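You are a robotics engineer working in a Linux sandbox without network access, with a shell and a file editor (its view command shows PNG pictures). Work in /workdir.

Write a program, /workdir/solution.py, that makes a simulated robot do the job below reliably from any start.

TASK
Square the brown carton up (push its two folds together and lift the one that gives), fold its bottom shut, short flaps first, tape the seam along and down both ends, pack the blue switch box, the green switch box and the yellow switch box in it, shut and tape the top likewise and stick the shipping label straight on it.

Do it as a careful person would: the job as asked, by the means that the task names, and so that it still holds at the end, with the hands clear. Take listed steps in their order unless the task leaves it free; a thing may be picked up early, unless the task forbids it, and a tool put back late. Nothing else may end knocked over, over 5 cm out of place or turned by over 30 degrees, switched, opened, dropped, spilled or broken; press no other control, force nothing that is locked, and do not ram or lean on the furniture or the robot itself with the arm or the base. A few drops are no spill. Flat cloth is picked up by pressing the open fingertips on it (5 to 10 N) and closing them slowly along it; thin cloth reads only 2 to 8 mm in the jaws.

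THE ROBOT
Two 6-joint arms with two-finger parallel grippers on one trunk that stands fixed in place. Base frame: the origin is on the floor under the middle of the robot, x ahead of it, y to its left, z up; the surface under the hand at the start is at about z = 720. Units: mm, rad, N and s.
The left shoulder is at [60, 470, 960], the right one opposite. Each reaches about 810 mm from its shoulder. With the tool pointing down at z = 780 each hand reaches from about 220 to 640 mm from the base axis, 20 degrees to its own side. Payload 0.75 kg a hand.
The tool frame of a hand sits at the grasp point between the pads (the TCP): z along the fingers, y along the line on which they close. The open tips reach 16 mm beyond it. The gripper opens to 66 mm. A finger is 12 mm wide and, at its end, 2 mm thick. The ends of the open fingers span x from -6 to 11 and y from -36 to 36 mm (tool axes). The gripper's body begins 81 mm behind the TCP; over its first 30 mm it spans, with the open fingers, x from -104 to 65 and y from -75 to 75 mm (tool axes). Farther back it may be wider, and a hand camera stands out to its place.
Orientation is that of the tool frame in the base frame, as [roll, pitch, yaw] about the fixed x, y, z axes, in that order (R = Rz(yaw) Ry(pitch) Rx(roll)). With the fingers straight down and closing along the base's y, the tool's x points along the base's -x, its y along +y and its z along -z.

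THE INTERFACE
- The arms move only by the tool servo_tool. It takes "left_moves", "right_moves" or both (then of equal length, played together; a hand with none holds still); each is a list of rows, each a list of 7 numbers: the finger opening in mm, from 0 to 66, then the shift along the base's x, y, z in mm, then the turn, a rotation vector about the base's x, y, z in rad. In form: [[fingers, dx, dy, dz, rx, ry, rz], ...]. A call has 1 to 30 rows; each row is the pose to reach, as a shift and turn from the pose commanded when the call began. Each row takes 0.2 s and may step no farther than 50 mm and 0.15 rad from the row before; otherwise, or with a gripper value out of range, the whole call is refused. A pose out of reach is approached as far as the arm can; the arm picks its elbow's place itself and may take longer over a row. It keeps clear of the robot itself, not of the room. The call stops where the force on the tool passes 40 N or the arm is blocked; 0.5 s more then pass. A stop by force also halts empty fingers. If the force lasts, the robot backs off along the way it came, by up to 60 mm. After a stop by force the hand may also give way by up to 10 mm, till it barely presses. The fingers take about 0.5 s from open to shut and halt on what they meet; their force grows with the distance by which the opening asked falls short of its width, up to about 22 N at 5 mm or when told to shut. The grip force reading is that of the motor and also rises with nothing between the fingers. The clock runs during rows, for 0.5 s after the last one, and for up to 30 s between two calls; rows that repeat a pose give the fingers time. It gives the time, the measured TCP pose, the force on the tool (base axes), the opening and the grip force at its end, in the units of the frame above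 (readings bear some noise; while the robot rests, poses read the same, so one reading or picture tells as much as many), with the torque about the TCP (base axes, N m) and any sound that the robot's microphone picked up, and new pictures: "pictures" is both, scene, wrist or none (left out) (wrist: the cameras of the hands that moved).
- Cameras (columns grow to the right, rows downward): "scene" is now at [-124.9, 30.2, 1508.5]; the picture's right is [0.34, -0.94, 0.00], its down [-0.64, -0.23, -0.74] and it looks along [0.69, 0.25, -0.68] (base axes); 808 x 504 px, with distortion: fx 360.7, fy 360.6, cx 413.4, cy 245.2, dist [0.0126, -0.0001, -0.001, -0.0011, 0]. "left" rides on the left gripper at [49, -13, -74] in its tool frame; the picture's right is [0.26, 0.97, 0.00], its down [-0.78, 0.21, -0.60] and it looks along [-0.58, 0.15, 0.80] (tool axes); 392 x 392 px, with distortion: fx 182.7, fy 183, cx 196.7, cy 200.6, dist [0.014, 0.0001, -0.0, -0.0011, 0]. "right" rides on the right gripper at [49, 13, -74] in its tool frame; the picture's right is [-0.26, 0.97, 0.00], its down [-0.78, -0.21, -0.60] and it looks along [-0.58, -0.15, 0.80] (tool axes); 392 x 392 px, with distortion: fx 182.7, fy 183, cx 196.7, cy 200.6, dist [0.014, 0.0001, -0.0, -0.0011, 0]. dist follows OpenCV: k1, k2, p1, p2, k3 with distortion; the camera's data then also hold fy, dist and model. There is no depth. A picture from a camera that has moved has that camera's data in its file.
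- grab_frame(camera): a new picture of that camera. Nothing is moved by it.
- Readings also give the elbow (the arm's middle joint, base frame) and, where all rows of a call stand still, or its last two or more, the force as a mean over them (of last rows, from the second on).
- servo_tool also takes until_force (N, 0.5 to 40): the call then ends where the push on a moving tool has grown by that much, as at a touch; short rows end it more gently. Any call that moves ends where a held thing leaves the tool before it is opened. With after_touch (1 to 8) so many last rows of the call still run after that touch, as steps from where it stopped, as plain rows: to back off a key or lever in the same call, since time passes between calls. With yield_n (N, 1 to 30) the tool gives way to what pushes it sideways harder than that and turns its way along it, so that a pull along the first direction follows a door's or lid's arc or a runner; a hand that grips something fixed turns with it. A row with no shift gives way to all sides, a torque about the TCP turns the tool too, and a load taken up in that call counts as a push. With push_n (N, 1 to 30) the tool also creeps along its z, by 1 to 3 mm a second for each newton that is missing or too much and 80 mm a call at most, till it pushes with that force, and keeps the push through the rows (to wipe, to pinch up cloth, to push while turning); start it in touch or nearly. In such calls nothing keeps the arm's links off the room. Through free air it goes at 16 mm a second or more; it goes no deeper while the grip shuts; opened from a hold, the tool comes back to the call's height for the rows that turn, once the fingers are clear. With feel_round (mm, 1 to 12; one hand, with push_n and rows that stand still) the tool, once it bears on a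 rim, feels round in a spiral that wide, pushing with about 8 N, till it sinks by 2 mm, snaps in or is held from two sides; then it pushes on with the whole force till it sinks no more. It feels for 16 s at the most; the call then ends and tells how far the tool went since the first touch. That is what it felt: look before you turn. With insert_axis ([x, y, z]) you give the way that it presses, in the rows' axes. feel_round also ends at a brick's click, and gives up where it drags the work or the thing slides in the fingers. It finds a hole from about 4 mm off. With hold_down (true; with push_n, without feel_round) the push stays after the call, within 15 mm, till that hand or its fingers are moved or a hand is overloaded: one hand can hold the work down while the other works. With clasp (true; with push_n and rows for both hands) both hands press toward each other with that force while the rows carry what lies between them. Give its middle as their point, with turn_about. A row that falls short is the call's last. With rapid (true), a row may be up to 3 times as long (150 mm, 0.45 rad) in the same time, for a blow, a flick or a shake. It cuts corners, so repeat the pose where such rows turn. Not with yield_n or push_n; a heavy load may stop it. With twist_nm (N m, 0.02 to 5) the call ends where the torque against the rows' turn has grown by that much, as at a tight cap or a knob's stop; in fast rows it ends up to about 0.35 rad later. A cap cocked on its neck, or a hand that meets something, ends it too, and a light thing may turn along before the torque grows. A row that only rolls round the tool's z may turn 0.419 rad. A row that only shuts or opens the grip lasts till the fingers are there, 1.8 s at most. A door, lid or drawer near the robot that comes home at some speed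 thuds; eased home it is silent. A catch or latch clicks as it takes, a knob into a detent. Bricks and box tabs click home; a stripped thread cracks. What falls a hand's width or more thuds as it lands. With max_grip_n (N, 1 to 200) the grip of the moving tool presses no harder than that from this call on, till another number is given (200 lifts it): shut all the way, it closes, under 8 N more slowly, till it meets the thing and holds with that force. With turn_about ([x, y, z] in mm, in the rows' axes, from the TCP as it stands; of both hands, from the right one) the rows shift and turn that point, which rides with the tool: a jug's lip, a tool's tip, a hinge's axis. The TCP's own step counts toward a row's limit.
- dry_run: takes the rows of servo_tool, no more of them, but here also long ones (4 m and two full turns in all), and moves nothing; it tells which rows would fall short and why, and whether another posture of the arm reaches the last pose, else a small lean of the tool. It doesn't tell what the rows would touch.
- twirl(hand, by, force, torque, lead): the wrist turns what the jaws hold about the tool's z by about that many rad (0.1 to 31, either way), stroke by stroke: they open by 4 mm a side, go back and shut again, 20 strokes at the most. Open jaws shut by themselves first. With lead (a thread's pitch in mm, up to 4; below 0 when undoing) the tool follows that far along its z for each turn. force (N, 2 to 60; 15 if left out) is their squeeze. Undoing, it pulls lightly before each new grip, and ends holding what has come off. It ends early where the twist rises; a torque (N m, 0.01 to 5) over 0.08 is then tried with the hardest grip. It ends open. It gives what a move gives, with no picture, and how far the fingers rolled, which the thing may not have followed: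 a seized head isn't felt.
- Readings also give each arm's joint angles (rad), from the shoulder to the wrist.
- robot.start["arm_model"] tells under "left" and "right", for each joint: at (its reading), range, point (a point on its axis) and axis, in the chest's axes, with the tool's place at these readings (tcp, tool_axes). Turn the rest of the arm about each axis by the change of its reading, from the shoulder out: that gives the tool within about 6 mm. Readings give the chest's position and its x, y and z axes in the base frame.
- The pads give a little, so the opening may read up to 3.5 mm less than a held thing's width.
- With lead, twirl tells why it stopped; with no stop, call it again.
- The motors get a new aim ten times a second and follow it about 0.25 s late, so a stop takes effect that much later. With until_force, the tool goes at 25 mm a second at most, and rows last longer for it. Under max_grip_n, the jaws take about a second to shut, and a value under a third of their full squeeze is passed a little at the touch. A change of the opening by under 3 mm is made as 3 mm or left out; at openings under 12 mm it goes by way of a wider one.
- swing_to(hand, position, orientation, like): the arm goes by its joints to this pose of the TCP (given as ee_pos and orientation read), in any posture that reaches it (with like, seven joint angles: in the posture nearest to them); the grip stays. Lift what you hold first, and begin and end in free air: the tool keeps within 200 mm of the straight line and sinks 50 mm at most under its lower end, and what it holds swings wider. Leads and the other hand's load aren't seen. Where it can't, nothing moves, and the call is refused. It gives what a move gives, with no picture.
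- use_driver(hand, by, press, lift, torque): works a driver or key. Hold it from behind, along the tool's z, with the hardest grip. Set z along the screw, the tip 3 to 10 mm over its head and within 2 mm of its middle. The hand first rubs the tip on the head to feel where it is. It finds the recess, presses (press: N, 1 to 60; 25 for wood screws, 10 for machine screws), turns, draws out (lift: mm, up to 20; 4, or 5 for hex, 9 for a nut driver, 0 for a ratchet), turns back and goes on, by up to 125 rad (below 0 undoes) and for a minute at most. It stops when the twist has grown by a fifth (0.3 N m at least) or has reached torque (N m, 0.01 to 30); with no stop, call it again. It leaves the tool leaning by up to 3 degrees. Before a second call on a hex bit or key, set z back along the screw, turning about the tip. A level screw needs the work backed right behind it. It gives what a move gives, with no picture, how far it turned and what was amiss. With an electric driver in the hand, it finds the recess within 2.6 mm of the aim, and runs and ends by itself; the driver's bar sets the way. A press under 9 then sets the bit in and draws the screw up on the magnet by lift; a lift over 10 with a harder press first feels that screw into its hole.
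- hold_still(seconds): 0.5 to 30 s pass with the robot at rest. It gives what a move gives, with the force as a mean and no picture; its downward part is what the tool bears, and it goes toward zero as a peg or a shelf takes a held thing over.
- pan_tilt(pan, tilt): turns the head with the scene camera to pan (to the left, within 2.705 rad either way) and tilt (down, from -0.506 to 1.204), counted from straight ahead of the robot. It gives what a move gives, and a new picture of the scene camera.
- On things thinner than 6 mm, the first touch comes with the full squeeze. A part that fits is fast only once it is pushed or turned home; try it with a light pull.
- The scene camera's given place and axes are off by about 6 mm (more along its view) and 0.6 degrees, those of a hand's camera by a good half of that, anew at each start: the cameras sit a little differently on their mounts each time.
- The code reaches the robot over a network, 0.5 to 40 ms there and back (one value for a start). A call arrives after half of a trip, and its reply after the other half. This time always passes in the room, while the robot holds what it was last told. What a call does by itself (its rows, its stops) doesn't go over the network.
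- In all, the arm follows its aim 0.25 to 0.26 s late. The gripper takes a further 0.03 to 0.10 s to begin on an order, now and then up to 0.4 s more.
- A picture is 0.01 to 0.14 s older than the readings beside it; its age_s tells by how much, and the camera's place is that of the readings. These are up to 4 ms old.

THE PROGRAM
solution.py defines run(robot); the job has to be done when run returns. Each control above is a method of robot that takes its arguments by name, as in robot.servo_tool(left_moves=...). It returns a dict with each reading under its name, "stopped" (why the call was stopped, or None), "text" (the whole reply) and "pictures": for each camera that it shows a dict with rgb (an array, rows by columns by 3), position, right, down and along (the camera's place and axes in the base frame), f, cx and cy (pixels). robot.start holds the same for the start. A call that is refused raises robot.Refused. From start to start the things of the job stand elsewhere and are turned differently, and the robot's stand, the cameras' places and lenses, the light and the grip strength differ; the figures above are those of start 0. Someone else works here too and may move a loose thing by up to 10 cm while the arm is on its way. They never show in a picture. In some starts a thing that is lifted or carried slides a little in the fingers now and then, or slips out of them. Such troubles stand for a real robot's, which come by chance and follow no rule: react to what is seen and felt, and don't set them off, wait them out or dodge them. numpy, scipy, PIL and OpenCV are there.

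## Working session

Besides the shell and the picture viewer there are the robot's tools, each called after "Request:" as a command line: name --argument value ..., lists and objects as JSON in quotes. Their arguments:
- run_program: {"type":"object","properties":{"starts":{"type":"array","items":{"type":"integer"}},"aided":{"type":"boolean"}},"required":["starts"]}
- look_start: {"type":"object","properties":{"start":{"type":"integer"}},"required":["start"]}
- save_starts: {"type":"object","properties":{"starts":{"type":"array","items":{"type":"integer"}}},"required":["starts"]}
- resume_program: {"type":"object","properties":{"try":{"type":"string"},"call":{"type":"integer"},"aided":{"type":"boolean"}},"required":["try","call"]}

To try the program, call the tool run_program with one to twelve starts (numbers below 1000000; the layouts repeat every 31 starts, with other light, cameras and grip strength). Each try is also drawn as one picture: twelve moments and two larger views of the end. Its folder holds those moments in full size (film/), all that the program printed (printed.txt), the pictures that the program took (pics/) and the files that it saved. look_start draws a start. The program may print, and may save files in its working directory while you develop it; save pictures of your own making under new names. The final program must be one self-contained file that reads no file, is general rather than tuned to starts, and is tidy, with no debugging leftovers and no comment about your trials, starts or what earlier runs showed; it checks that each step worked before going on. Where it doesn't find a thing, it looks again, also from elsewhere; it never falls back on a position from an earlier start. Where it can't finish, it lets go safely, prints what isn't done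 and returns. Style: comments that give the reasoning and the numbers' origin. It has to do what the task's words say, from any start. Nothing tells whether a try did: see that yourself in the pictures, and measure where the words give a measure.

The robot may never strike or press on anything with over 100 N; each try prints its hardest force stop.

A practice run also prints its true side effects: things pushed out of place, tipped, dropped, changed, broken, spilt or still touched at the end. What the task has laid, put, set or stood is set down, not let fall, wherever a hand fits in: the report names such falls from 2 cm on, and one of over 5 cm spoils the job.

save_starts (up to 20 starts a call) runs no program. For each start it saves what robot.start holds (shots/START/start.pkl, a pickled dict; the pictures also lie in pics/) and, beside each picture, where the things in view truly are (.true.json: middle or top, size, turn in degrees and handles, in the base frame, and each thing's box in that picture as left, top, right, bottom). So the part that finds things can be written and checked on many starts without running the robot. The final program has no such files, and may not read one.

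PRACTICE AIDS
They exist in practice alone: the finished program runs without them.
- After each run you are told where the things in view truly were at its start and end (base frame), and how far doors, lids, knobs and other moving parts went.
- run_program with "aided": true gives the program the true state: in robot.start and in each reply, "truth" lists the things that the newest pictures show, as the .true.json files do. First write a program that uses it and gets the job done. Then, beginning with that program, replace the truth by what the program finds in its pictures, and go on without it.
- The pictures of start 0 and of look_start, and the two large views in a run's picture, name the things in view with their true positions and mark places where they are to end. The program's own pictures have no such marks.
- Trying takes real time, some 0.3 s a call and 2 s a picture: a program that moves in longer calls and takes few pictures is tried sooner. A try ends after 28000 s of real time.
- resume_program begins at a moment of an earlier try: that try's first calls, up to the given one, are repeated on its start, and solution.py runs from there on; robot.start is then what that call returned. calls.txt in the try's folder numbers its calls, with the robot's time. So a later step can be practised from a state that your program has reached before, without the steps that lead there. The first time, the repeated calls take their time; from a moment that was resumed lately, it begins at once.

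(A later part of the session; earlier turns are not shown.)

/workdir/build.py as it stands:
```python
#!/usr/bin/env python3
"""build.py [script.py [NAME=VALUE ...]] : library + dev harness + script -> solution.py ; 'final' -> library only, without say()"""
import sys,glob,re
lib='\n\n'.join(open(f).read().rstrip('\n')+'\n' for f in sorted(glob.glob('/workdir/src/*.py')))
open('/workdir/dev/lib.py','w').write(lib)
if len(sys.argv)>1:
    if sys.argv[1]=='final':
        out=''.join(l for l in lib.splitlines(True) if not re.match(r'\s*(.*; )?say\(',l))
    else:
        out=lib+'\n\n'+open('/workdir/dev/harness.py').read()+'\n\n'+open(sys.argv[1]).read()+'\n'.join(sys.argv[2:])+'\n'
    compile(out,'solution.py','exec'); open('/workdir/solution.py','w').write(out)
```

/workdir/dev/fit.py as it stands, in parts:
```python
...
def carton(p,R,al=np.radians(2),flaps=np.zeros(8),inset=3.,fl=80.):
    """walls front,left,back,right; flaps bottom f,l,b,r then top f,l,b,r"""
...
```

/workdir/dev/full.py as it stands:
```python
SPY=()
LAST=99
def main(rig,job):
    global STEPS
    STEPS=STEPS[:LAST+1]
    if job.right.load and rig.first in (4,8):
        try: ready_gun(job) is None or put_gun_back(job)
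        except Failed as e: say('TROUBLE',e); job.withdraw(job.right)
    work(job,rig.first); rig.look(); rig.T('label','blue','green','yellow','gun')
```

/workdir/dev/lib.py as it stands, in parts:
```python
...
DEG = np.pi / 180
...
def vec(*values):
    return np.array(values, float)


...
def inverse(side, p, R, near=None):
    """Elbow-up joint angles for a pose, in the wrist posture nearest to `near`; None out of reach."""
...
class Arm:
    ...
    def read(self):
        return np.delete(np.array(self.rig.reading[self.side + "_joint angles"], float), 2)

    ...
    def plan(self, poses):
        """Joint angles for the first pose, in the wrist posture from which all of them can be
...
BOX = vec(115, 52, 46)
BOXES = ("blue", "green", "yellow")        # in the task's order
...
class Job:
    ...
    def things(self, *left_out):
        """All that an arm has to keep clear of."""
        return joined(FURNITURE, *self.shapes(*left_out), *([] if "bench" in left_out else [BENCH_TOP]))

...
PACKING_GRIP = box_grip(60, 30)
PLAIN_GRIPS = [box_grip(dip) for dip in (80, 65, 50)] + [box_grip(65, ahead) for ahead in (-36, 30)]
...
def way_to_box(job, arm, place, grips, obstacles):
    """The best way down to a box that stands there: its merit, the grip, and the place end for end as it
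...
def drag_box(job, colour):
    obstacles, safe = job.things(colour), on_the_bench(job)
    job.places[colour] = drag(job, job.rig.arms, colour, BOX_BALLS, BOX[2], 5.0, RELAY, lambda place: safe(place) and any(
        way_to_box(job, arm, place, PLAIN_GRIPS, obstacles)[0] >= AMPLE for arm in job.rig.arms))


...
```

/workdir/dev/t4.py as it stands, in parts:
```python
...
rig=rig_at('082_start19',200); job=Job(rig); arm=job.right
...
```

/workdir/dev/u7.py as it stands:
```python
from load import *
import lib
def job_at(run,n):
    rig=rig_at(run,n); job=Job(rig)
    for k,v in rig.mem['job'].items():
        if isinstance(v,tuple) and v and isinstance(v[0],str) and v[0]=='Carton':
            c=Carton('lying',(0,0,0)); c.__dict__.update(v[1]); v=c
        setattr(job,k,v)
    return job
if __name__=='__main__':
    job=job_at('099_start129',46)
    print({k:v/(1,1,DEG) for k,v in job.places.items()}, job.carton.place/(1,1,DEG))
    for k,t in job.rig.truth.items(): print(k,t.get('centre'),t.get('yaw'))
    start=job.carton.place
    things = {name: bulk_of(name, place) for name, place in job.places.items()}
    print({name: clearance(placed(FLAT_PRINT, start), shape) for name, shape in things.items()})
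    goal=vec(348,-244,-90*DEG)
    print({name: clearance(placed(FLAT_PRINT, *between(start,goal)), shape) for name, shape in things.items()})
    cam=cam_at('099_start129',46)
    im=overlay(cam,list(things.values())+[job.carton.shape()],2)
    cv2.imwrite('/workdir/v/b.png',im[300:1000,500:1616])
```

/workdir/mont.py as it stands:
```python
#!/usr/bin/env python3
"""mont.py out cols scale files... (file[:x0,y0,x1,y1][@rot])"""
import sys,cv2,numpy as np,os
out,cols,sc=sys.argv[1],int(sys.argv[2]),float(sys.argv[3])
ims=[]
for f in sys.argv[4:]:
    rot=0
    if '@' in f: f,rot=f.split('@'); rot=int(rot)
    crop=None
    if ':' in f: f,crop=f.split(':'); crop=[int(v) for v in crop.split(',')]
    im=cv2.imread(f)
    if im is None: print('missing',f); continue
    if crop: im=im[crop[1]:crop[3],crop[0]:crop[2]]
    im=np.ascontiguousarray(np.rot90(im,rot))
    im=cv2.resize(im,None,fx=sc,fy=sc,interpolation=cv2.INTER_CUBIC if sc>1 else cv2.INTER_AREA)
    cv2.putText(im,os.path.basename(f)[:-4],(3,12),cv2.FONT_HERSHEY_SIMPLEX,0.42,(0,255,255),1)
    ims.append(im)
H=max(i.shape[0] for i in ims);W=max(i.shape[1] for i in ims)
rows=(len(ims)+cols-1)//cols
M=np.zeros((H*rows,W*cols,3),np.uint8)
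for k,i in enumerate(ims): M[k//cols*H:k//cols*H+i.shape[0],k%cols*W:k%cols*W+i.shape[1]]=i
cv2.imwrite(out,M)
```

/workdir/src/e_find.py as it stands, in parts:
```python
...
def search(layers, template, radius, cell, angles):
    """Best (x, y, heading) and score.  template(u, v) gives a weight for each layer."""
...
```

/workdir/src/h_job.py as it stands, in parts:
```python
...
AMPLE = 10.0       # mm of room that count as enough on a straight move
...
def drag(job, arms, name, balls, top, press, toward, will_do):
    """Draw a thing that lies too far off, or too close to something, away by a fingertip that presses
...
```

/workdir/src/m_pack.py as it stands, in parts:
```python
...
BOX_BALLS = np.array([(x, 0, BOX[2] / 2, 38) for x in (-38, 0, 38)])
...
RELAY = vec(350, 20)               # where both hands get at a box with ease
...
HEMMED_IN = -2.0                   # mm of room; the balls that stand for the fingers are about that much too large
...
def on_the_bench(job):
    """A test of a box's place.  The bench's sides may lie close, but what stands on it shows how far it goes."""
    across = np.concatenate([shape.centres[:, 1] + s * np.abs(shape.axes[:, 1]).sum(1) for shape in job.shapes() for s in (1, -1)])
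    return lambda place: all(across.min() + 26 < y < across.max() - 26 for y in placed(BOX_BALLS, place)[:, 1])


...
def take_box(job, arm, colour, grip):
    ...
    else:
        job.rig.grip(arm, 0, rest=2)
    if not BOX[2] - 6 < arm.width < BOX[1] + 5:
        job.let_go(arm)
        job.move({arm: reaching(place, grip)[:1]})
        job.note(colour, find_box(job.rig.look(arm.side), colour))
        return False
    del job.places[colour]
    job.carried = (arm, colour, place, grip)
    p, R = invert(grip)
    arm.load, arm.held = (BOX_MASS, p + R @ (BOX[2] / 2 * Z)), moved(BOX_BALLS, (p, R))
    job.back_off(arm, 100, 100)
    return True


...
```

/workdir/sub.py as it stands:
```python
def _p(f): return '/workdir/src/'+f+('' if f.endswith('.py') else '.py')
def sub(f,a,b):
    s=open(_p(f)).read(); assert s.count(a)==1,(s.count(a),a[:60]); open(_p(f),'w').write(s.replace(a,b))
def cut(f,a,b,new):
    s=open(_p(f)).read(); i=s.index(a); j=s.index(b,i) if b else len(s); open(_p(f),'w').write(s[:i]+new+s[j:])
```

```bash
cd /workdir && ls runs/122_start224/pics | grep png | sed -n '18,135p' | tr '\n' ' '; R=runs/122_start227/pics; python3 mont.py v/a.png 4 0.8 $R/193_right.png $R/195_right.png $R/197_right.png $R/199_right.png $R/205_right.png $R/213_right.png $R/215_right.png $R/217_right.png $R/219_right.png $R/225_right.png $R/238_right.png $R/241_right.png; R=runs/122_start224/pics; python3 mont.py v/b.png 3 1 $R/523_right.png $R/526_right.png $R/528_scene.png:250,100,642,492; sed -n 1,54p src/m_pack.py; sed -n 112,180p src/m_pack.py; sed -n '160,197p' runs/122_start227/calls.txt | tr '\n' ';'
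```

```text
040_right.png 042_right.png 044_right.png 047_right.png 049_scene.png 052_left.png 054_left.png 057_left.png 059_left.png 062_left.png 064_left.png 066_left.png 069_left.png 073_right.png 075_right.png 078_right.png 080_right.png 083_right.png 085_right.png 087_right.png 090_right.png 092_scene.png 096_scene.png 097_scene.png 098_scene.png 101_right.png 103_right.png 115_scene.png 121_scene.png 131_scene.png 135_scene.png 144_scene.png 148_scene.png 157_scene.png 163_scene.png 188_scene.png 189_scene.png 192_scene.png 201_scene.png 202_scene.png 203_scene.png 208_scene.png 217_scene.png 237_scene.png 240_right.png 241_scene.png 243_right.png 248_right.png 254_right.png 255_scene.png 258_right.png 260_right.png 262_right.png 264_right.png 269_right.png 278_right.png 280_right.png 282_right.png 284_right.png 289_right.png 294_right.png 299_right.png 301_scene.png 302_scene.png 305_left.png 309_right.png 311_scene.png 312_scene.png 318_scene.png 332_scene.png 333_scene.png 334_scene.png 338_scene.png 345_scene.png 346_scene.png 347_scene.png 350_right.png 352_right.png 355_right.png 357_scene.png 358_scene.png 367_scene.png 368_scene.png 371_right.png 374_right.png 376_scene.png 377_scene.png 386_scene.png 387_scene.png 390_right.png 393_right.png 395_scene.png 396_scene.png 405_scene.png 406_scene.png 409_right.png 412_right.png 414_scene.png 415_scene.png 424_scene.png 425_scene.png 428_right.png 431_right.png 433_scene.png 434_scene.png 443_scene.png 444_scene.png 447_right.png 450_right.png 452_scene.png 453_scene.png 462_scene.png 463_scene.png 466_right.png 469_right.png 471_scene.png 472_scene.png 481_scene.png # ----------------------------------------------------------------------------------------------
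# The switch boxes.  A box's frame lies under its middle, x along it; a grip is the hand in that frame.
# ----------------------------------------------------------------------------------------------
BOX_MASS = 0.2
BOX_BALLS = np.array([(x, 0, BOX[2] / 2, 38) for x in (-38, 0, 38)])
FLOOR = 2 * CARD + 0.5             # of the carton, over the bench


def box_grip(dip, ahead=0.0):
    return hand_at(vec(ahead, 0, BOX[2] - 19), aim(0, dip))


# Only at this slant does the hand fit between the long flaps: its camera then ends 110 mm before
# the fingertips and its mount 35 mm beyond them, so the box is held that far beyond its middle.
PACKING_GRIP = box_grip(60, 30)
PLAIN_GRIPS = [box_grip(dip) for dip in (80, 65, 50)] + [box_grip(65, ahead) for ahead in (-36, 30)]
OFF_MIDDLE = 27.0                  # the gripper, 154 mm wide, gets no nearer to an end of the carton
RELAY = vec(350, 20)               # where both hands get at a box with ease
STRETCHED = 1.14                   # rad at the shoulder; leaning out farther, its motor cannot lift a box
HEMMED_IN = -2.0                   # mm of room; the balls that stand for the fingers are about that much too large
SLOT = 76.0                        # the room that a box needs with the fingers beside it


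def reaching(place, grip, opening=OPEN):
    """The hand's way down onto a box at this place."""
    grasp = compose(on_bench(place), grip)
    return [(*raised(grasp, height), opening) for height in (110, 35, 0)]


def way_to_box(job, arm, place, grips, obstacles):
    """The best way down to a box that stands there: its merit, the grip, and the place end for end as it
    suits.  The fingers count as closed on it, as their slanted backs just nudge a close neighbour aside."""
    options = []
    for grip, spot in itertools.product(grips, (place, place + np.pi * Z)):
        path = reaching(spot, grip, BOX[1])
        merit = min(job.merit(arm, path, obstacles), AMPLE)
        if merit > -np.inf:
            merit = min(merit, 250 * (STRETCHED - inverse(arm.side, *path[-1][:2])[1]))
        options.append((merit, grip, spot))
    return max(options, key=lambda option: option[0])


def on_the_bench(job):
    """A test of a box's place.  The bench's sides may lie close, but what stands on it shows how far it goes."""
    across = np.concatenate([shape.centres[:, 1] + s * np.abs(shape.axes[:, 1]).sum(1) for shape in job.shapes() for s in (1, -1)])
    return lambda place: all(across.min() + 26 < y < across.max() - 26 for y in placed(BOX_BALLS, place)[:, 1])


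def drag_box(job, colour):
    obstacles, safe = job.things(colour), on_the_bench(job)
    job.places[colour] = drag(job, job.rig.arms, colour, BOX_BALLS, BOX[2], 5.0, RELAY, lambda place: safe(place) and any(
        way_to_box(job, arm, place, PLAIN_GRIPS, obstacles)[0] >= AMPLE for arm in job.rig.arms))


    arm.load, arm.held = (BOX_MASS, p + R @ (BOX[2] / 2 * Z)), moved(BOX_BALLS, (p, R))
    job.back_off(arm, 100, 100)
    return True


def set_box_down(job, arm, colour, place, grip):
    path = reaching(place, grip, 0.0)
    job.begin({arm: path})
    job.move({arm: [raised(path[2], 15)]})
    job.move({arm: path[2:]}, 30, push={arm: -1 * Z}, rest=1)
    job.let_go(arm)
    job.places[colour] = place
    job.back_off(arm, 90)


def place_for_box(job, colour, holds, reserved):
    """One of these arms and grips, and a place to which it can bring the box, clear of the reserved balls; or
    None.  Best is one from which the right hand can pack it, else one that the left can come back to."""
    standing = Carton("upright", WORK).shape()
    now, later = job.things(colour), joined(job.things(colour, "carton"), standing)
    others = joined(job.things(colour, "bench"), standing)
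    safe, spots = on_the_bench(job), []
    for x, y in sorted(((x, y) for x in range(320, 680, 20) for y in range(-600, 400, 20)), key=lambda s: norm(s - RELAY)):
        for turn in (0, -30, 30, -60, 60, 90):
            spot = vec(x, y, heading(vec(x, y) - shoulder("right")[:2]) + turn * DEG)
            balls = placed(BOX_BALLS, spot)
            if safe(spot):
                spots.append((min([clearance(balls, others)] + [gap_between(balls, zone) + 6 for zone in reserved]), spot))
    for need, direct in ((AMPLE - 1, True), (3, True), (3, False))[:2 + len(reserved)]:
        for spot in (spot for room, spot in spots if room > need):
            if not direct or way_to_box(job, job.right, spot, [PACKING_GRIP], later)[0] > need:
                for arm, grip in holds:
                    merit, _, place = way_to_box(job, arm, spot, [grip], now if direct else joined(now, later))
                    if merit > need and (direct or arm is job.left):
                        return arm, grip, place
    return None


def shift_box(job, colour, *reserved):
    """Set the box down in a better place; False if there is none."""
    holds = sorted(((way_to_box(job, arm, job.places[colour], [grip], job.things(colour))[0], arm, grip)
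                    for grip in PLAIN_GRIPS for arm in (job.right, job.left)), key=lambda hold: -hold[0])
    if holds[0][0] < HEMMED_IN:
        drag_box(job, colour)
        return True
    plan = place_for_box(job, colour, [hold[1:] for hold in holds if hold[0] > min(holds[0][0] - 2, 3)], reserved)
    say('   shift',colour,job.places[colour]/(1,1,DEG),plan and (plan[0].side,plan[2]/(1,1,DEG)))
    if plan:
        arm, grip, place = plan
        if take_box(job, arm, colour, grip):
            set_box_down(job, arm, colour, place, grip)
    return bool(plan)


def empty_hands(job):
    """What a mishap has left in a hand goes back where it stood."""
    for arm in job.rig.arms:
        if arm.load and arm.load[0] == BOX_MASS:
            set_box_down(job, *job.carried)
        elif arm.load:
            put_gun_back(job)


def in_carton(carton, x, y):
    """The place of a box that lies across the carton."""
    return vec(*carton.at(x, y, 0)[:2], carton.place[2] + SQUARE)


def look_inside(job):
160 317.3 s servo_tool;161 321.5 s servo_tool;162 324.3 s servo_tool;163 324.3 s grab_frame;164 327.8 s grab_frame;165 330.2 s servo_tool;166 330.9 s servo_tool;167 331.0 s grab_frame;168 331.8 s servo_tool;169 331.8 s grab_frame;170 332.8 s servo_tool;171 332.8 s grab_frame;172 333.9 s servo_tool;173 334.0 s grab_frame;174 337.0 s servo_tool;175 340.9 s servo_tool;176 342.6 s servo_tool;177 345.6 s servo_tool;178 345.6 s grab_frame;179 347.6 s servo_tool;180 348.5 s servo_tool;181 350.6 s servo_tool;182 352.6 s servo_tool;183 355.7 s servo_tool;184 358.4 s servo_tool;185 359.2 s servo_tool;186 359.2 s grab_frame;187 360.1 s servo_tool;188 360.1 s grab_frame;189 361.3 s servo_tool;190 361.3 s grab_frame;191 362.5 s servo_tool;192 362.5 s grab_frame;193 365.6 s servo_tool;194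 366.8 s servo_tool;195 373.5 s servo_tool;196 374.4 s servo_tool;197 374.4 s grab_frame;
```

View /workdir/v/a.png

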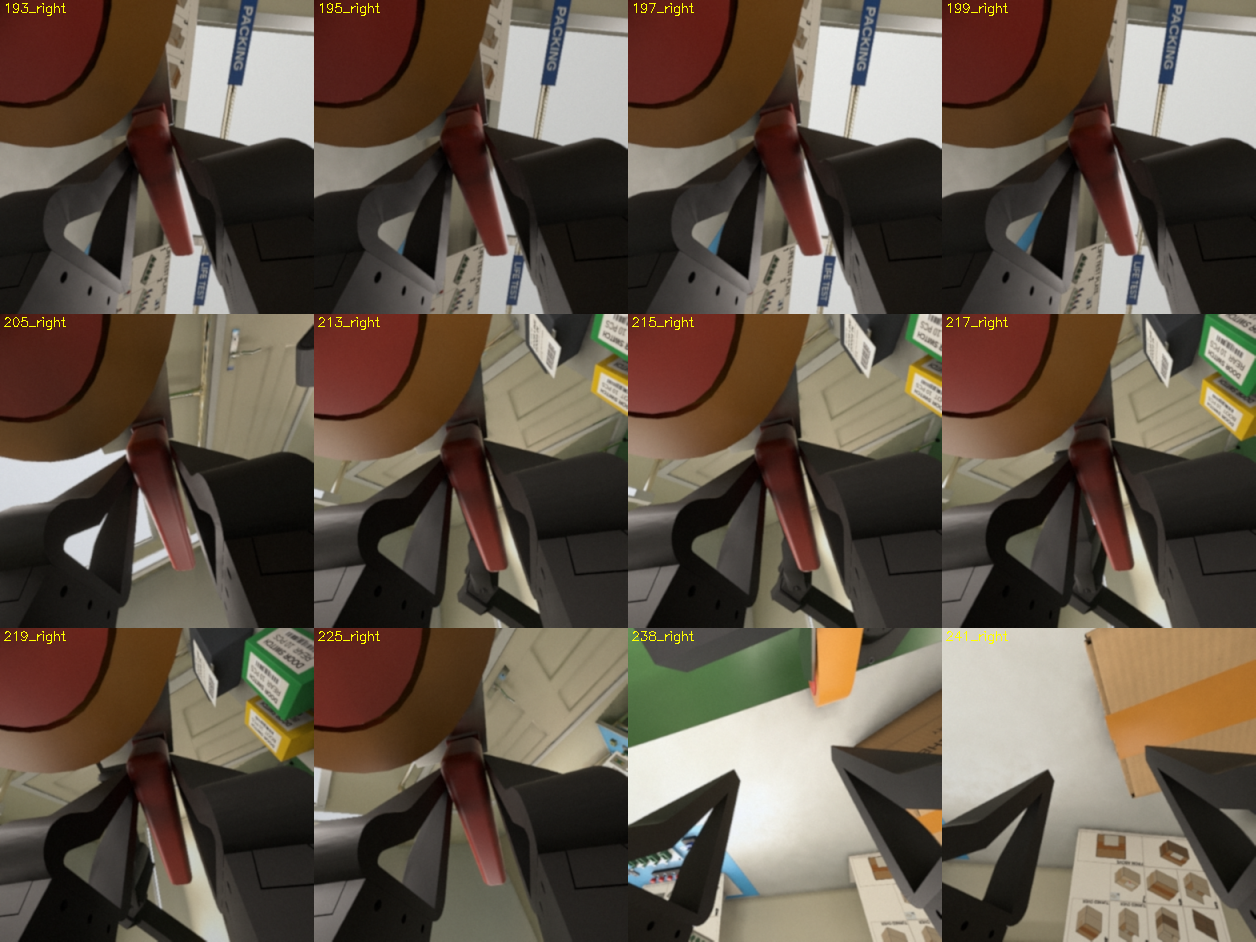

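View /workdir/v/b.png

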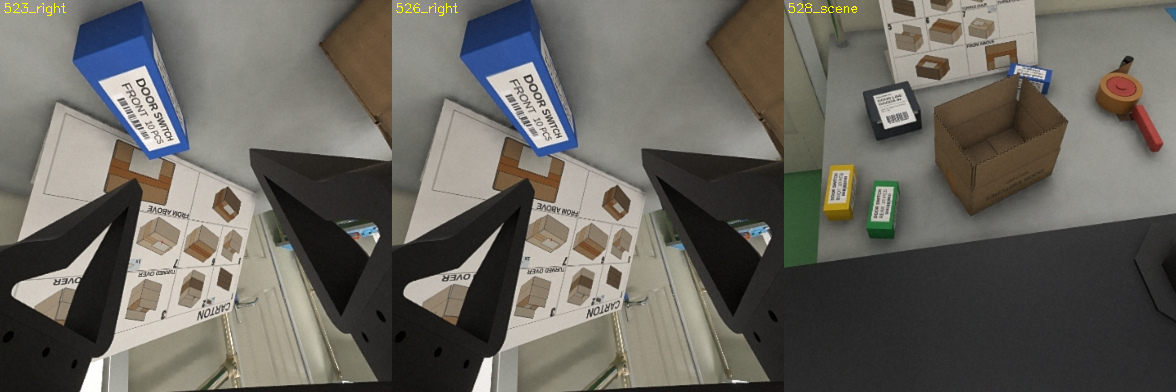

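```bash
cd /workdir && R=runs/122_start224/pics; C=300,120,620,400; python3 mont.py v/a.png 4 1 $R/098_scene.png:$C $R/115_scene.png:$C $R/148_scene.png:$C $R/163_scene.png:$C $R/188_scene.png:$C $R/201_scene.png:$C $R/237_scene.png:$C $R/301_scene.png:$C $R/318_scene.png:$C $R/334_scene.png:$C $R/347_scene.png:$C $R/367_scene.png:$C; python3 - <<'E'
import re,glob
src=''.join(open(f).read() for f in sorted(glob.glob('src/*.py')))
for n in ('drag','put_gun_back','repeat','pack_boxes','pack'):
    m=re.search(r'^def %s\(.*?(?=^def |^class |\Z)'%n,src,re.S|re.M)
    if m: print(m.group(0))
E
grep -n "drag(" src/*.py | cut -c1-170; ls runs/122_start224; ls runs/122_start227/film
```

```text
def drag(job, arms, name, balls, top, press, toward, will_do):
    """Draw a thing that lies too far off, or too close to something, away by a fingertip that presses
    on its top.  Best is a place that will do for taking it; failing that, one nearer to `toward`."""
    place, obstacles, options = job.places[name], job.things(name, "bench"), []
    at_start = min(clearance(placed(balls, place), obstacles), 0)
    for far, turn, arm in itertools.product((45, 90, 135, 180), (0, 40, -40, 80, -80, 125, -125, 180), arms):
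        way = level(heading(toward[:2] - place[:2]) + turn * DEG)
        goal = place + far * way
        path = job.best(arm, [[hand_at(vec(*spot[:2], BENCH + top + height), aim(heading(place - shoulder(arm.side)) / DEG, dip), 0.0, TIP_LOWEST)
                               for spot, height in ((place, 70), (place, 8), (place, 0), (goal, 0), (goal, 70))]
                              for dip in (70, 55, 40, 28)], name, "bench")
        room = min(job.merit(arm, path, obstacles), clearance(placed(balls, *between(place, goal)), obstacles) - at_start + 12, goal[0] - 330, 3)
        reached = goal - 20 * way          # the soft arm and the slipping finger lose that much
        options.append((room + (30 if will_do(reached) else 0.1 * far * np.cos(turn * DEG)), room, arm, way, path, reached))
        if options[-1][0] >= 33:
            break
    _, room, arm, way, path, reached = max(options, key=lambda option: option[0])
    say('   drag',name,place/(1,1,DEG),_,room,arm.side,path[3][0]-path[2][0],path[0][1][:,2])
    if room < -40:                         # the board seldom stands as near as it is reckoned to
        raise Failed(f"the {name} lies out of reach")
    job.begin({arm: path})
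    job.note(name, None)
    job.move({arm: path[1:2]}, 100)
    job.move({arm: path[2:3]}, 30, push={arm: -press * Z}, rest=1)
    job.move({arm: path[3:4]}, 50, push={arm: press * (0.6 * way - Z)})
    job.move({arm: [arm.target]}, push={arm: -0.5 * press * Z})
    job.move({arm: path[4:]}, 80)
    return reached
# ----------------------------------------------------------------------------------------------
# Squaring the carton up, and standing it on its top flaps.
# ----------------------------------------------------------------------------------------------
# With the camera underneath, these edges of the fingertips lead and hang lowest; tool frame.
TIP_LEADING, TIP_LOWEST = vec(-3, 0, 16), vec(8.5, 0, 16)
# The push has a lever of only 3 mm on the flat carton, and loses it unless the leading edges bite
# each fold between its two layers.  The left hand's does so when it rests on the bench.  The right
# hand's has 2 mm to spare either way, and tries these heights over the layers' parting in turn.
BITES = (1.2, 0.0, 2.4, 1.2, -1.2, 3.5)
# The creases spring back by two fifths, so the carton is pushed to their stop at 135.  For that its left
# fold is lifted, or the left wall would lean on the hand.  Each stage: corner angle, tilt of the
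# front wall, its shift toward the right, dips of the left and the right hand, and the push in N.
FLAT, AJAR = (2, 0, 0, 73, 73), (10, 0, 0, 73, 73)
PARTING = ((*FLAT, 10), (*AJAR, 10), (*AJAR, 16), (*AJAR, 22))
OPENING = ((25, 0, 0, 73, 78, 11), (45, 0, 0, 70, 86, 7), (65, 0, 25, 64, 90, 5), (82, 0, 55, 52, 90, 4),
           (100, 15, 65, 46, 90, 4), (120, 35, 70, 45, 84, 4), (135, 50, 70, 45, 76, 4))
EASING = ((115, 26, 70, 44, 84, 2), (100, 8, 70, 43, 88, 2), (92, 0, 70, 43, 88, 2))
CORNERS = [angle * DEG for angle in (2, 25, 50, 70, 90)]       # to try in looking how far it has opened



def put_gun_back(job):
    """Over its place, the gun is laid down about its nose, however far it droops."""
    arm = job.right
    slide, sink, droop, twist = gun_in_hand(job)
    down = gun_grasp(arm, job.gun_home, invert(held_gun(slide, sink, 0, twist) if droop < 0.3 else held_gun()))
    job.begin({arm: [raised(down, CLEAR + max(slide, 0)), down]})
    nose, droop = compose(on_bench(job.gun_home), (NOSE, np.eye(3)))[0], gun_in_hand(job)[2] + slide / 100
    axis = level(job.gun_home[2] + SQUARE)
    arc = [(nose + from_rotvec(axis * angle) @ (down[0] - nose), down[1]) for angle in np.linspace(np.clip(droop, 0.1, 1.2), 0.08, 5)]
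    # Far off, the hand cannot get over the nose; it then lays the gun down nearer, and slides it home.
    arcs = [[raised(pose, near * unit(shoulder("right") - down[0]) * (1, 1, 0)) for pose in [raised(arc[0], 12)] + arc] for near in (0, 25, 50, 75, 100)]
    job.move({arm: next((arc for arc in arcs if arm.plan(arc)[1] > 0.03), arcs[-1])}, 90)
    job.move({arm: [down]}, 30, rest=1)
    job.let_go(arm, 50.0)
    job.places["gun"] = job.gun_home
    job.back_off(arm, -100 * arm.target[1][:, 2])
    job.note("gun", find_gun(job.rig.look("right")))



def repeat(job, step, tries, *arms):
    """Call the step till it tells that it is done, or has failed eight times running.  After a mishap
    these arms, or both, withdraw."""
    trouble, running = "it did not work", 0
    for attempt in range(tries):
        try:
            if step(attempt):
                return
            running = 0
        except Failed as error:
            trouble, running = error, running + 1
            say('   TROUBLE',error)
            job.withdraw(*arms)
            if running == 8:
                break
    raise Failed(trouble)



src/h_job.py:150:def drag(job, arms, name, balls, top, press, toward, will_do):
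src/ka_fallen.py:64:    drag(job, [job.right], "gun", GUN_BALLS, top, 10.0, shoulder("right"), lambda place: gun_room(job, place) > 3)
src/m_pack.py:51:    job.places[colour] = drag(job, job.rig.arms, colour, BOX_BALLS, BOX[2], 5.0, RELAY, lambda place: safe(place) and any(
calls.txt
film
film.png
pics
printed.txt
solution.py
00_0s.png
01_35s.png
02_64s.png
03_114s.png
04_169s.png
05_233s.png
06_293s.png
07_391s.png
08_469s.png
09_552s.png
10_604s.png
11_684s.png
```

View /workdir/v/a.png

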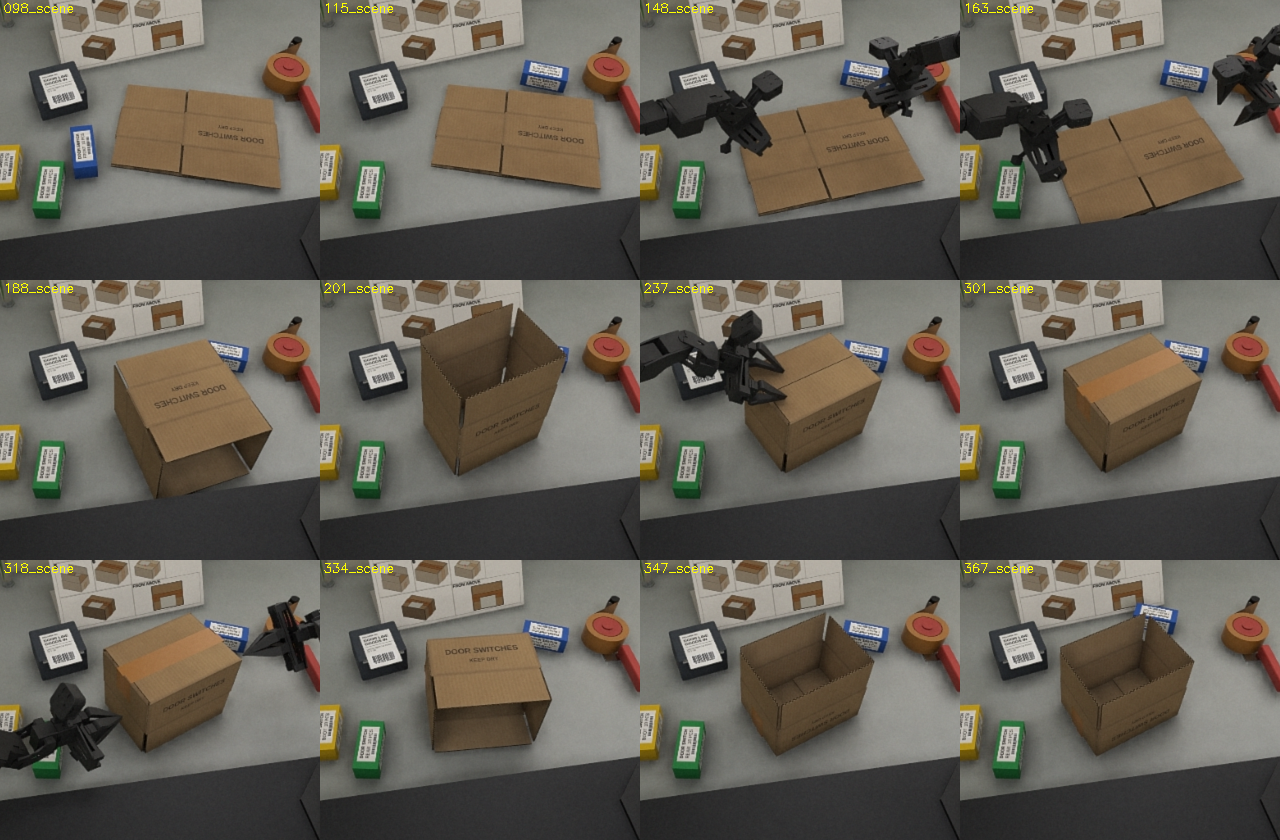

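```bash
cd /workdir && R=runs/122_start224/pics; python3 mont.py v/a.png 4 0.8 $R/350_right.png $R/352_right.png $R/355_right.png $R/357_scene.png:250,100,642,492 $R/371_right.png $R/374_right.png $R/390_right.png $R/393_right.png; cat $R/523_right.json | cut -c1-500; echo; cat $R/526_right.json | cut -c1-500; echo;  cat $R/350_right.json | cut -c1-300; echo; cat dev/load.py | head -50; sed -n '318,331p' runs/122_start224/calls.txt | tr '\n' ';'; python3 build.py dev/full.py >/dev/null; cd dev; cat > t19.py <<'E'
from u7 import *
import lib
lib.say=lambda *a: print('   ',*a)
job=job_at('118_start213',251)
job.places.update(blue=vec(673,-357,65*DEG),green=vec(320,59,-10*DEG),yellow=vec(376,149,-5*DEG),gun=job.places['gun'])
print(job.carton.place/(1,1,DEG),job.places['gun']/(1,1,DEG))
print(way_to_box(job,job.right,job.places['blue'],[PACKING_GRIP],job.things('blue'))[0],[way_to_box(job,job.right,job.places['blue'],[g],job.things('blue'))[0] for g in PLAIN_GRIPS])
def begin(p):
    for a,q in p.items():
        print(a.plan(q)[1]); print([np.round(x[0]) for x in q]); print([np.round(inverse(a.side,*x[:2]),2) for x in q])
job.begin=begin; job.move=lambda *a,**k: None
drag_box(job,'blue'); print(job.places['blue'])
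E
python3 t19.py
```

```text
{"position": [580.0, -434.4, 907.8], "right": [-0.7992, 0.5868, 0.1303], "down": [0.3543, 0.2846, 0.8908], "along": [0.4856, 0.7581, -0.4353], "f": 182.7, "cx": 196.7, "cy": 200.6, "fy": 183.0, "dist": [0.014, 0.0001, -0.0, -0.0011, 0], "model": "radial", "age_s": 0.039}

{"position": [577.8, -432.6, 912.2], "right": [-0.802, 0.583, 0.1298], "down": [0.352, 0.2856, 0.8914], "along": [0.4826, 0.7606, -0.4343], "f": 182.7, "cx": 196.7, "cy": 200.6, "fy": 183.0, "dist": [0.014, 0.0001, -0.0, -0.0011, 0], "model": "radial", "age_s": 0.035}

{"position": [562.5, -455.1, 907.6], "right": [-0.7861, 0.6025, 0.1378], "down": [0.369, 0.2786, 0.8868], "along": [0.4959, 0.7479, -0.4413], "f": 182.7, "cx": 196.7, "cy": 200.6, "fy": 183.0, "dist": [0.014, 0.0001, -0.0, -0.0011, 0], "model": "radial", "age_s": 0.035}

import sys,pickle,glob; sys.path.insert(0,'/workdir/dev')
from lib import *
np.set_printoptions(suppress=True,precision=1,linewidth=200)
_c={}
import os
def rdir(run): return f'/workdir/runs/{run}' if os.path.isdir(f'/workdir/runs/{run}') else sorted(glob.glob(f'/workdir/runs/{run}*'))[0]
def recs(run):
    if run not in _c:
        o={}
        with open(rdir(run)+'/log.pkl','rb') as f:
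            while True:
                try: r=pickle.load(f); o[r['n']]=r
                except EOFError: break
        _c[run]=o
    return _c[run]
def rig_at(run,n):
    d=rdir(run); r=recs(run)[n]
    class B: start=r['reading']
    rig=Rig(B); arms,rig.head,rig.mem=pickle.load(open(f'{d}/state_{n:03d}.pkl','rb'))
    for a,s in zip(rig.arms,arms): a.__dict__.update(s)
    rig.truth={t['name'].replace('brown carton','c').replace(' switch box',''):dict(t,n=n) for t in r.get('truth') or []}; rig.n=n
    return rig
def cam_at(run,n):
    d=rdir(run); r=recs(run)[n]; rig=rig_at(run,n); (c,p),=r['cams'].items()
    cam=Camera(dict(p,rgb=cv2.imread(f'{d}/c{n:03d}_{c}.png')[:,:,::-1].copy()),rig,c); cam.rig=rig; return cam
def ortho(cam,pose,us,vs,h,sc=3,grid=20):
    U,V=np.meshgrid(np.arange(us[0],us[1],1/sc),np.arange(vs[1],vs[0],-1/sc))
    px=cam.project(pose[0]+np.stack([U,V,np.full_like(U,h)],-1)@pose[1].T).astype(np.float32)
    im=cv2.remap(np.ascontiguousarray(cam.rgb[:,:,::-1]),px,None,cv2.INTER_CUBIC)
    if grid:
        for u in range(int(np.ceil(us[0]/grid))*grid,us[1],grid):
            for v in range(int(np.ceil(vs[0]/grid))*grid,vs[1],grid): cv2.drawMarker(im,(int((u-us[0])*sc),int((vs[1]-v)*sc)),(0,255,255) if u==0 or v==0 else (255,255,0),cv2.MARKER_CROSS,5)
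    return im
def overlay(camera,shapes,sc=2,im=None,col=(255,0,255)):
    if im is None: im=cv2.resize(np.ascontiguousarray(camera.rgb[:,:,::-1]),None,fx=sc,fy=sc,interpolation=cv2.INTER_CUBIC)
    for sh in shapes:
        for u in sh.outline(camera,3)[2]: cv2.circle(im,tuple(int(v) for v in np.round((u+.5)*sc-.5)),0,col,-1)
    return im
def sheet(ims,cols,name='/workdir/v/b.png'):
    h=max(i.shape[0] for i in ims); w=max(i.shape[1] for i in ims); o=np.zeros((h*-(-len(ims)//cols),w*cols,3),np.uint8)
    for k,i in enumerate(ims): o[k//cols*h:k//cols*h+i.shape[0],k%cols*w:k%cols*w+i.shape[1]]=i
    cv2.imwrite(name,o)
318 643.8 s grab_frame;319 647.9 s servo_tool;320 647.9 s grab_frame;321 651.2 s grab_frame;322 655.8 s servo_tool;323 656.9 s servo_tool;324 658.2 s servo_tool;325 659.4 s servo_tool;326 661.7 s servo_tool;327 662.5 s servo_tool;328 664.0 s servo_tool;329 667.3 s servo_tool;330 667.3 s grab_frame;331 670.6 s grab_frame;[ 414.9 -201.3  -68.2] [ 587.1 -563.9  354.8]
-32.46594913236553 [-inf, -21.72158307773278, -21.2809037373624, -8.545649649988697, -32.70152760085288]
       drag blue [ 673. -357.   65.] 33 3 right [-44.4   7.4   0. ] [ 0.6  0.1 -0.8]
0.39490077805845514
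[array([ 671., -357.,  854.]), array([ 671., -357.,  792.]), array([ 671., -357.,  784.]), array([ 626., -350.,  784.]), array([ 626., -350.,  854.])]
[array([ 0.2,  0.7,  1.3,  0. ,  0.5, -0. ]), array([ 0.2,  0.8,  1.4,  0. ,  0.4, -0. ]), array([ 0.2,  0.8,  1.4,  0. ,  0.3, -0. ]), array([ 0.2,  0.7,  1.6, -0.1,  0.2,  0.1]), array([ 0.2,  0.6,  1.6, -0.1,  0.4,  0.1])]
[ 648.3 -352.9    1.1]
```

View /workdir/v/a.png

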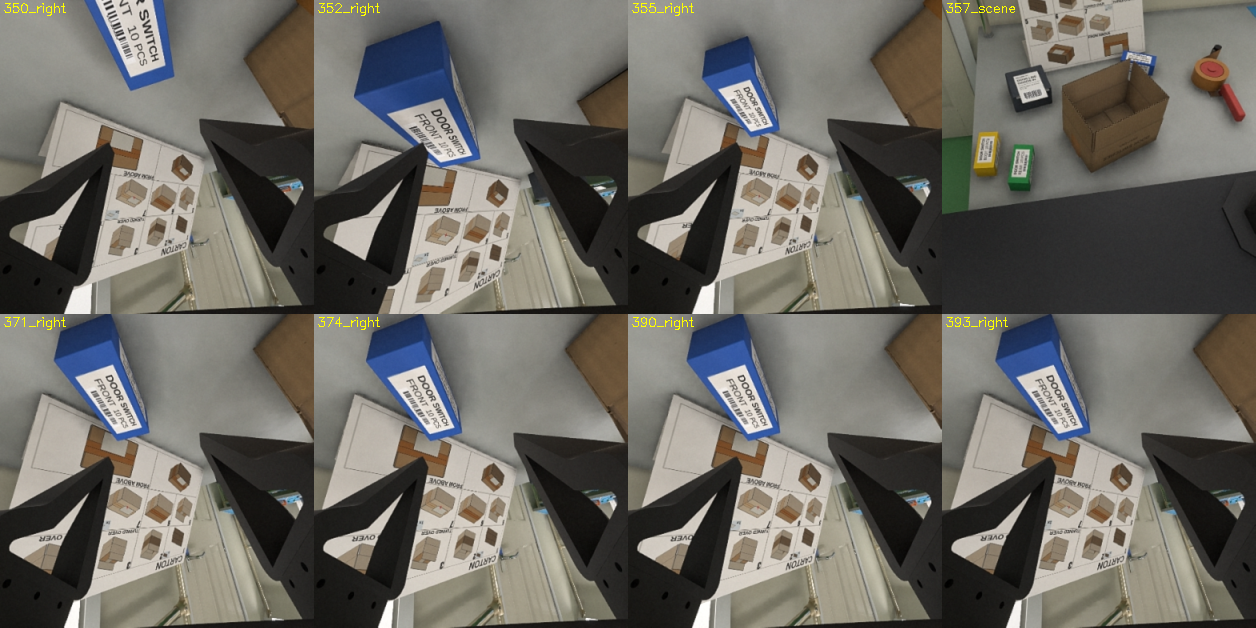

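```bash
cd /workdir && grep -n "class Job" -A 16 src/h_job.py; grep -n "HEMMED_IN" src/*.py; grep -n "def move" -A 32 src/c_*.py | grep -n -i "push" ; grep -n "pack_next" src/p_run.py; cat dev/full.py | head -40; sed -n 55,70p src/ka_fallen.py
```

```text
9:class Job:
10-    def __init__(self, rig):
11-        self.rig, self.left, self.right = rig, rig.left, rig.right
12-        self.carton = None
13-        self.places = {}                   # of the boxes, the "gun" and the "label", while on the bench
14-        self.gun_home = None
15-        self.carried = None                # (arm, colour, where it stood, grip) of the last box taken
16-
17-    def shapes(self, *left_out):
18-        """The loose things."""
19-        shapes = [bulk_of(name, place) for name, place in self.places.items() if name not in left_out]
20-        return shapes + ([] if "carton" in left_out else [self.carton.shape()])
21-
22-    def things(self, *left_out):
23-        """All that an arm has to keep clear of."""
24-        return joined(FURNITURE, *self.shapes(*left_out), *([] if "bench" in left_out else [BENCH_TOP]))
25-
src/m_pack.py:20:HEMMED_IN = -2.0                   # mm of room; the balls that stand for the fingers are about that much too large
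src/m_pack.py:154:    if holds[0][0] < HEMMED_IN:
128:         ("packing the boxes", lambda job: repeat(job, lambda _: pack_next(job), 30)),
SPY=()
LAST=99
def main(rig,job):
    global STEPS
    STEPS=STEPS[:LAST+1]
    if job.right.load and rig.first in (4,8):
        try: ready_gun(job) is None or put_gun_back(job)
        except Failed as e: say('TROUBLE',e); job.withdraw(job.right)
    work(job,rig.first); rig.look(); rig.T('label','blue','green','yellow','gun')
        if lie != "flat":
            (turn_gun_over if lie == "upside down" else topple_gun)(job, GUN_LIES[lie])
    finally:
        job.note("gun", None)
    job.note("gun", place if lie == "flat" else None)
    return lie == "flat"


def slide_gun(job, top):
    drag(job, [job.right], "gun", GUN_BALLS, top, 10.0, shoulder("right"), lambda place: gun_room(job, place) > 3)


def topple_gun(job, lie):
    """Take a gun that stands on an edge by its handle, swivel it as the arm needs, and tip it till it falls
    onto its plate: from 30 degrees on, by its centre of mass.  A push only slides it along on its roller."""
    arm, place, obstacles = job.right, job.places["gun"], job.things("gun", "bench")
```

```bash
cd /workdir && cat > e.py <<'E'
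from sub import *
sub('h_job.py','''of the last box taken
''','''of the last box taken
        self.drags = dict.fromkeys(BOXES, 0)       # how often each box has been dragged since it was last lifted
''')
sub('h_job.py','def drag(job, arms, name, balls, top, press, toward, will_do):','def drag(job, arms, name, balls, top, press, toward, will_do, least=45):')
sub('h_job.py','itertools.product((45, 90, 135, 180), (0, 40,','itertools.product(range(least, 181, 45), (0, 40,')
sub('m_pack.py','''    obstacles, safe = job.things(colour), on_the_bench(job)
    job.places[colour] = drag(job, job.rig.arms, colour, BOX_BALLS, BOX[2], 5.0, RELAY, lambda place: safe(place) and any(
        way_to_box(job, arm, place, PLAIN_GRIPS, obstacles)[0] >= AMPLE for arm in job.rig.arms))
''','''    """The joints' friction can use up a light, short pull, so each further one is firmer and longer."""
    obstacles, safe, again = job.things(colour), on_the_bench(job), min(job.drags[colour], 2)
    job.drags[colour] += 1
    job.places[colour] = drag(job, job.rig.arms, colour, BOX_BALLS, BOX[2], 5.0 + 4 * again, RELAY, lambda place: safe(place) and any(
        way_to_box(job, arm, place, PLAIN_GRIPS, obstacles)[0] >= AMPLE for arm in job.rig.arms), 45 + 15 * again)
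''')
sub('m_pack.py','''    job.carried = (arm, colour, place, grip)
''','''    job.carried, job.drags[colour] = (arm, colour, place, grip), 0
''')
sub('m_pack.py','''    if holds[0][0] < HEMMED_IN:
''','''    # Where dragging does not help, the fingers feel their way into less room than is reckoned with.
    if holds[0][0] < HEMMED_IN - 5 * np.clip(job.drags[colour] - 2, 0, 3):
''')
E
python3 e.py && python3 build.py dev/full.py LAST=5 MAXCALL=440 && sed -n 120,135p src/p_run.py; grep -n "push" src/*.py | sed -n 1,12p | cut -c1-190
```

```text
STEPS = (("finding the things", get_bearings),
         ("squaring the carton up", open_carton),
         ("standing it bottom up", lambda job: set_up(job, "inverted")),
         ("folding the bottom shut", shut_flaps),
         ("taping the bottom", tape_seam),
         ("turning the carton over", turn_over),
         ("packing the boxes", lambda job: repeat(job, lambda _: pack_next(job), 30)),
         ("folding the top shut", shut_flaps),
         ("taping the top", tape_seam),
         ("sticking the label on", lambda job: repeat(job, lambda _: stick_label(job), 3)))


def leave_off(job):
    """Put down what is held and get the hands clear, as far as that can be done."""
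src/b_arm.py:32:        self.point = TIP                   # where the tool pushes, tool frame
src/b_arm.py:60:    def command(self, q, sense, push):
src/b_arm.py:61:        """The pose to ask for so that the joints come to q and the tool pushes with `push`."""
src/b_arm.py:70:        pushing = (np.cross(p + R @ self.point - points, push) * axes).sum(1) / 1000
src/b_arm.py:71:        lead = (STICK + STICK_PER_NM * np.abs(torque)) * sense + GIVE * (pushing - torque)
src/b_arm.py:118:    def play(self, rows, push=None, rest=0, **options):
src/b_arm.py:122:            force = np.zeros(3) if push is None else np.asarray(push.get(arm, np.zeros(3)), float)
src/f_travel.py:87:                heapq.heappush(queue, (cost + 0.3 + norm((q - nodes[way[-1]]) * (2, 2, 1.5, 1, 1, 0.7)), way + [n]))
src/h_job.py:174:    job.move({arm: path[2:3]}, 30, push={arm: -press * Z}, rest=1)
src/h_job.py:175:    job.move({arm: path[3:4]}, 50, push={arm: press * (0.6 * way - Z)})
src/h_job.py:176:    job.move({arm: [arm.target]}, push={arm: -0.5 * press * Z})
src/i_square.py:6:# The push has a lever of only 3 mm on the flat carton, and loses it unless the leading edges bite
```

```bash
cd /workdir && python3 build.py dev/full.py LAST=6 MAXCALL=450
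```

```text
(no output)
```

Request:
run_program --starts '[224]' --aided true

```text
start 224: the program ran to its end; ended at 882 s after 449 calls; force stops 0; side effects: none; picture: runs/123_start224/film.png
truly, at the start (base frame, mm): brown carton middle [463.0, -222.0, 722.0], turned -108.0 degrees; blue switch box middle [406.0, -22.0, 743.0], turned -1.0 degrees; brown carton inside top [420.0, -208.0, 803.0], turned -108.0 degrees; green switch box middle [320.0, 59.0, 743.0], turned -10.0 degrees; yellow switch box middle [376.0, 149.0, 743.0], turned -5.0 degrees; shipping label middle [563.0, 16.0, 795.0], turned -78.0 degrees; brown carton left bottom flap middle [389.0, -166.0, 728.0], turned to 0.0 degrees (shut 90.0, open 0.0); brown carton front bottom flap middle [376.0, -193.0, 722.0], turned to 0.0 degrees (shut 90.0, open 0.0); brown carton left wall middle [472.0, -194.0, 728.0], turned to 2.0 degrees (shut 90.0, open 0.0); brown carton back bottom flap middle [325.0, -345.0, 731.0], turned to 0.0 degrees (shut 90.0, open 0.0); brown carton back wall middle [412.0, -374.0, 731.0], turned to 178.0 degrees (shut 90.0, open 0.0); brown carton right bottom flap middle [320.0, -375.0, 725.0], turned to -0.0 degrees (shut 90.0, open 0.0); brown carton left top flap middle [555.0, -221.0, 728.0], turned to 0.0 degrees (shut 90.0, open 0.0); brown carton front top flap middle [549.0, -251.0, 722.0], turned to 0.0 degrees (shut 90.0, open 0.0); label feeder middle [589.0, 21.0, 757.0], turned -78.0 degrees; brown carton back top flap middle [499.0, -403.0, 731.0], turned to 0.0 degrees (shut 90.0, open 0.0)
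truly, at the end (base frame, mm): brown carton middle [487.0, -169.0, 772.0], turned -69.0 degrees; blue switch box middle [389.0, -115.0, 750.0], turned 20.0 degrees; green switch box middle [449.0, -271.0, 750.0], turned 19.0 degrees; yellow switch box middle [421.0, -193.0, 746.0], turned -159.0 degrees; shipping label middle [563.0, 16.0, 795.0], turned -78.0 degrees; brown carton right top flap middle [452.0, -301.0, 860.0], turned to -0.3 degrees (shut 90.0, open 0.0); brown carton back top flap middle [334.0, -225.0, 864.0], turned to 0.7 degrees (shut 90.0, open 0.0); red tape gun middle [541.0, -580.0, 749.0], turned -4.0 degrees; brown carton right wall middle [451.0, -301.0, 772.0], turned to 91.5 degrees (shut 90.0, open 0.0)
truly, parts that move: brown carton left bottom flap turns from 90 (shut) to 0 (open) degrees: 0 at the start, 0 to 104.3 on the way, 89.7 at the end; brown carton front bottom flap turns from 90 (shut) to 0 (open) degrees: 0 at the start, -0.3 to 90.3 on the way, 90 at the end; brown carton left wall turns from 90 (shut) to 0 (open) degrees: 2 at the start, 2 to 135 on the way, 91.5 at the end; brown carton back bottom flap turns from 90 (shut) to 0 (open) degrees: 0 at the start, -22.9 to 90.3 on the way, 90 at the end; brown carton back wall turns from 90 (shut) to 0 (open) degrees: 178 at the start, 45 to 178 on the way, 88.5 at the end; brown carton right bottom flap turns from 90 (shut) to 0 (open) degrees: -0 at the start, -0 to 104.1 on the way, 89.7 at the end; brown carton left top flap turns from 90 (shut) to 0 (open) degrees: 0 at the start, 0 to 0 on the way, 0 at the end; brown carton front top flap turns from 90 (shut) to 0 (open) degrees: 0 at the start, -21 to 3.4 on the way, -6.8 at the end
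```

```bash
cd /workdir; grep -n "drag\|shift\|TROUBLE\| box blue\|blue [0-9]" runs/123_start224/log.txt | cut -c1-160 | tail -50; tail -3 runs/123_start224/log.txt
```

```text
12:   shift blue [414.5 -22.6  -0.6] ('right', array([ 600. , -420. ,   65.3]))
14:   box blue [415.2 -24.   -0.8] 1.0
17:   box blue [414.3 -23.7  -0.7] 1.0
332:   box blue [ 601.3 -419.7   65.5] 1.0
335:   box blue [ 600.6 -419.2   65.5] 1.0
431:   shift yellow [384.  149.4 174.2] ('left', array([340. ,  20. ,  60.3]))
478:      blue 449 [389.0, -115.0, 750.0] 20.0 0
      shipping label 449 [563.0, 16.0, 795.0] -78.0 0
      yellow 449 [421.0, -193.0, 746.0] -159.0 0
calls 449 sim 882 real 1420 cpu 134
```

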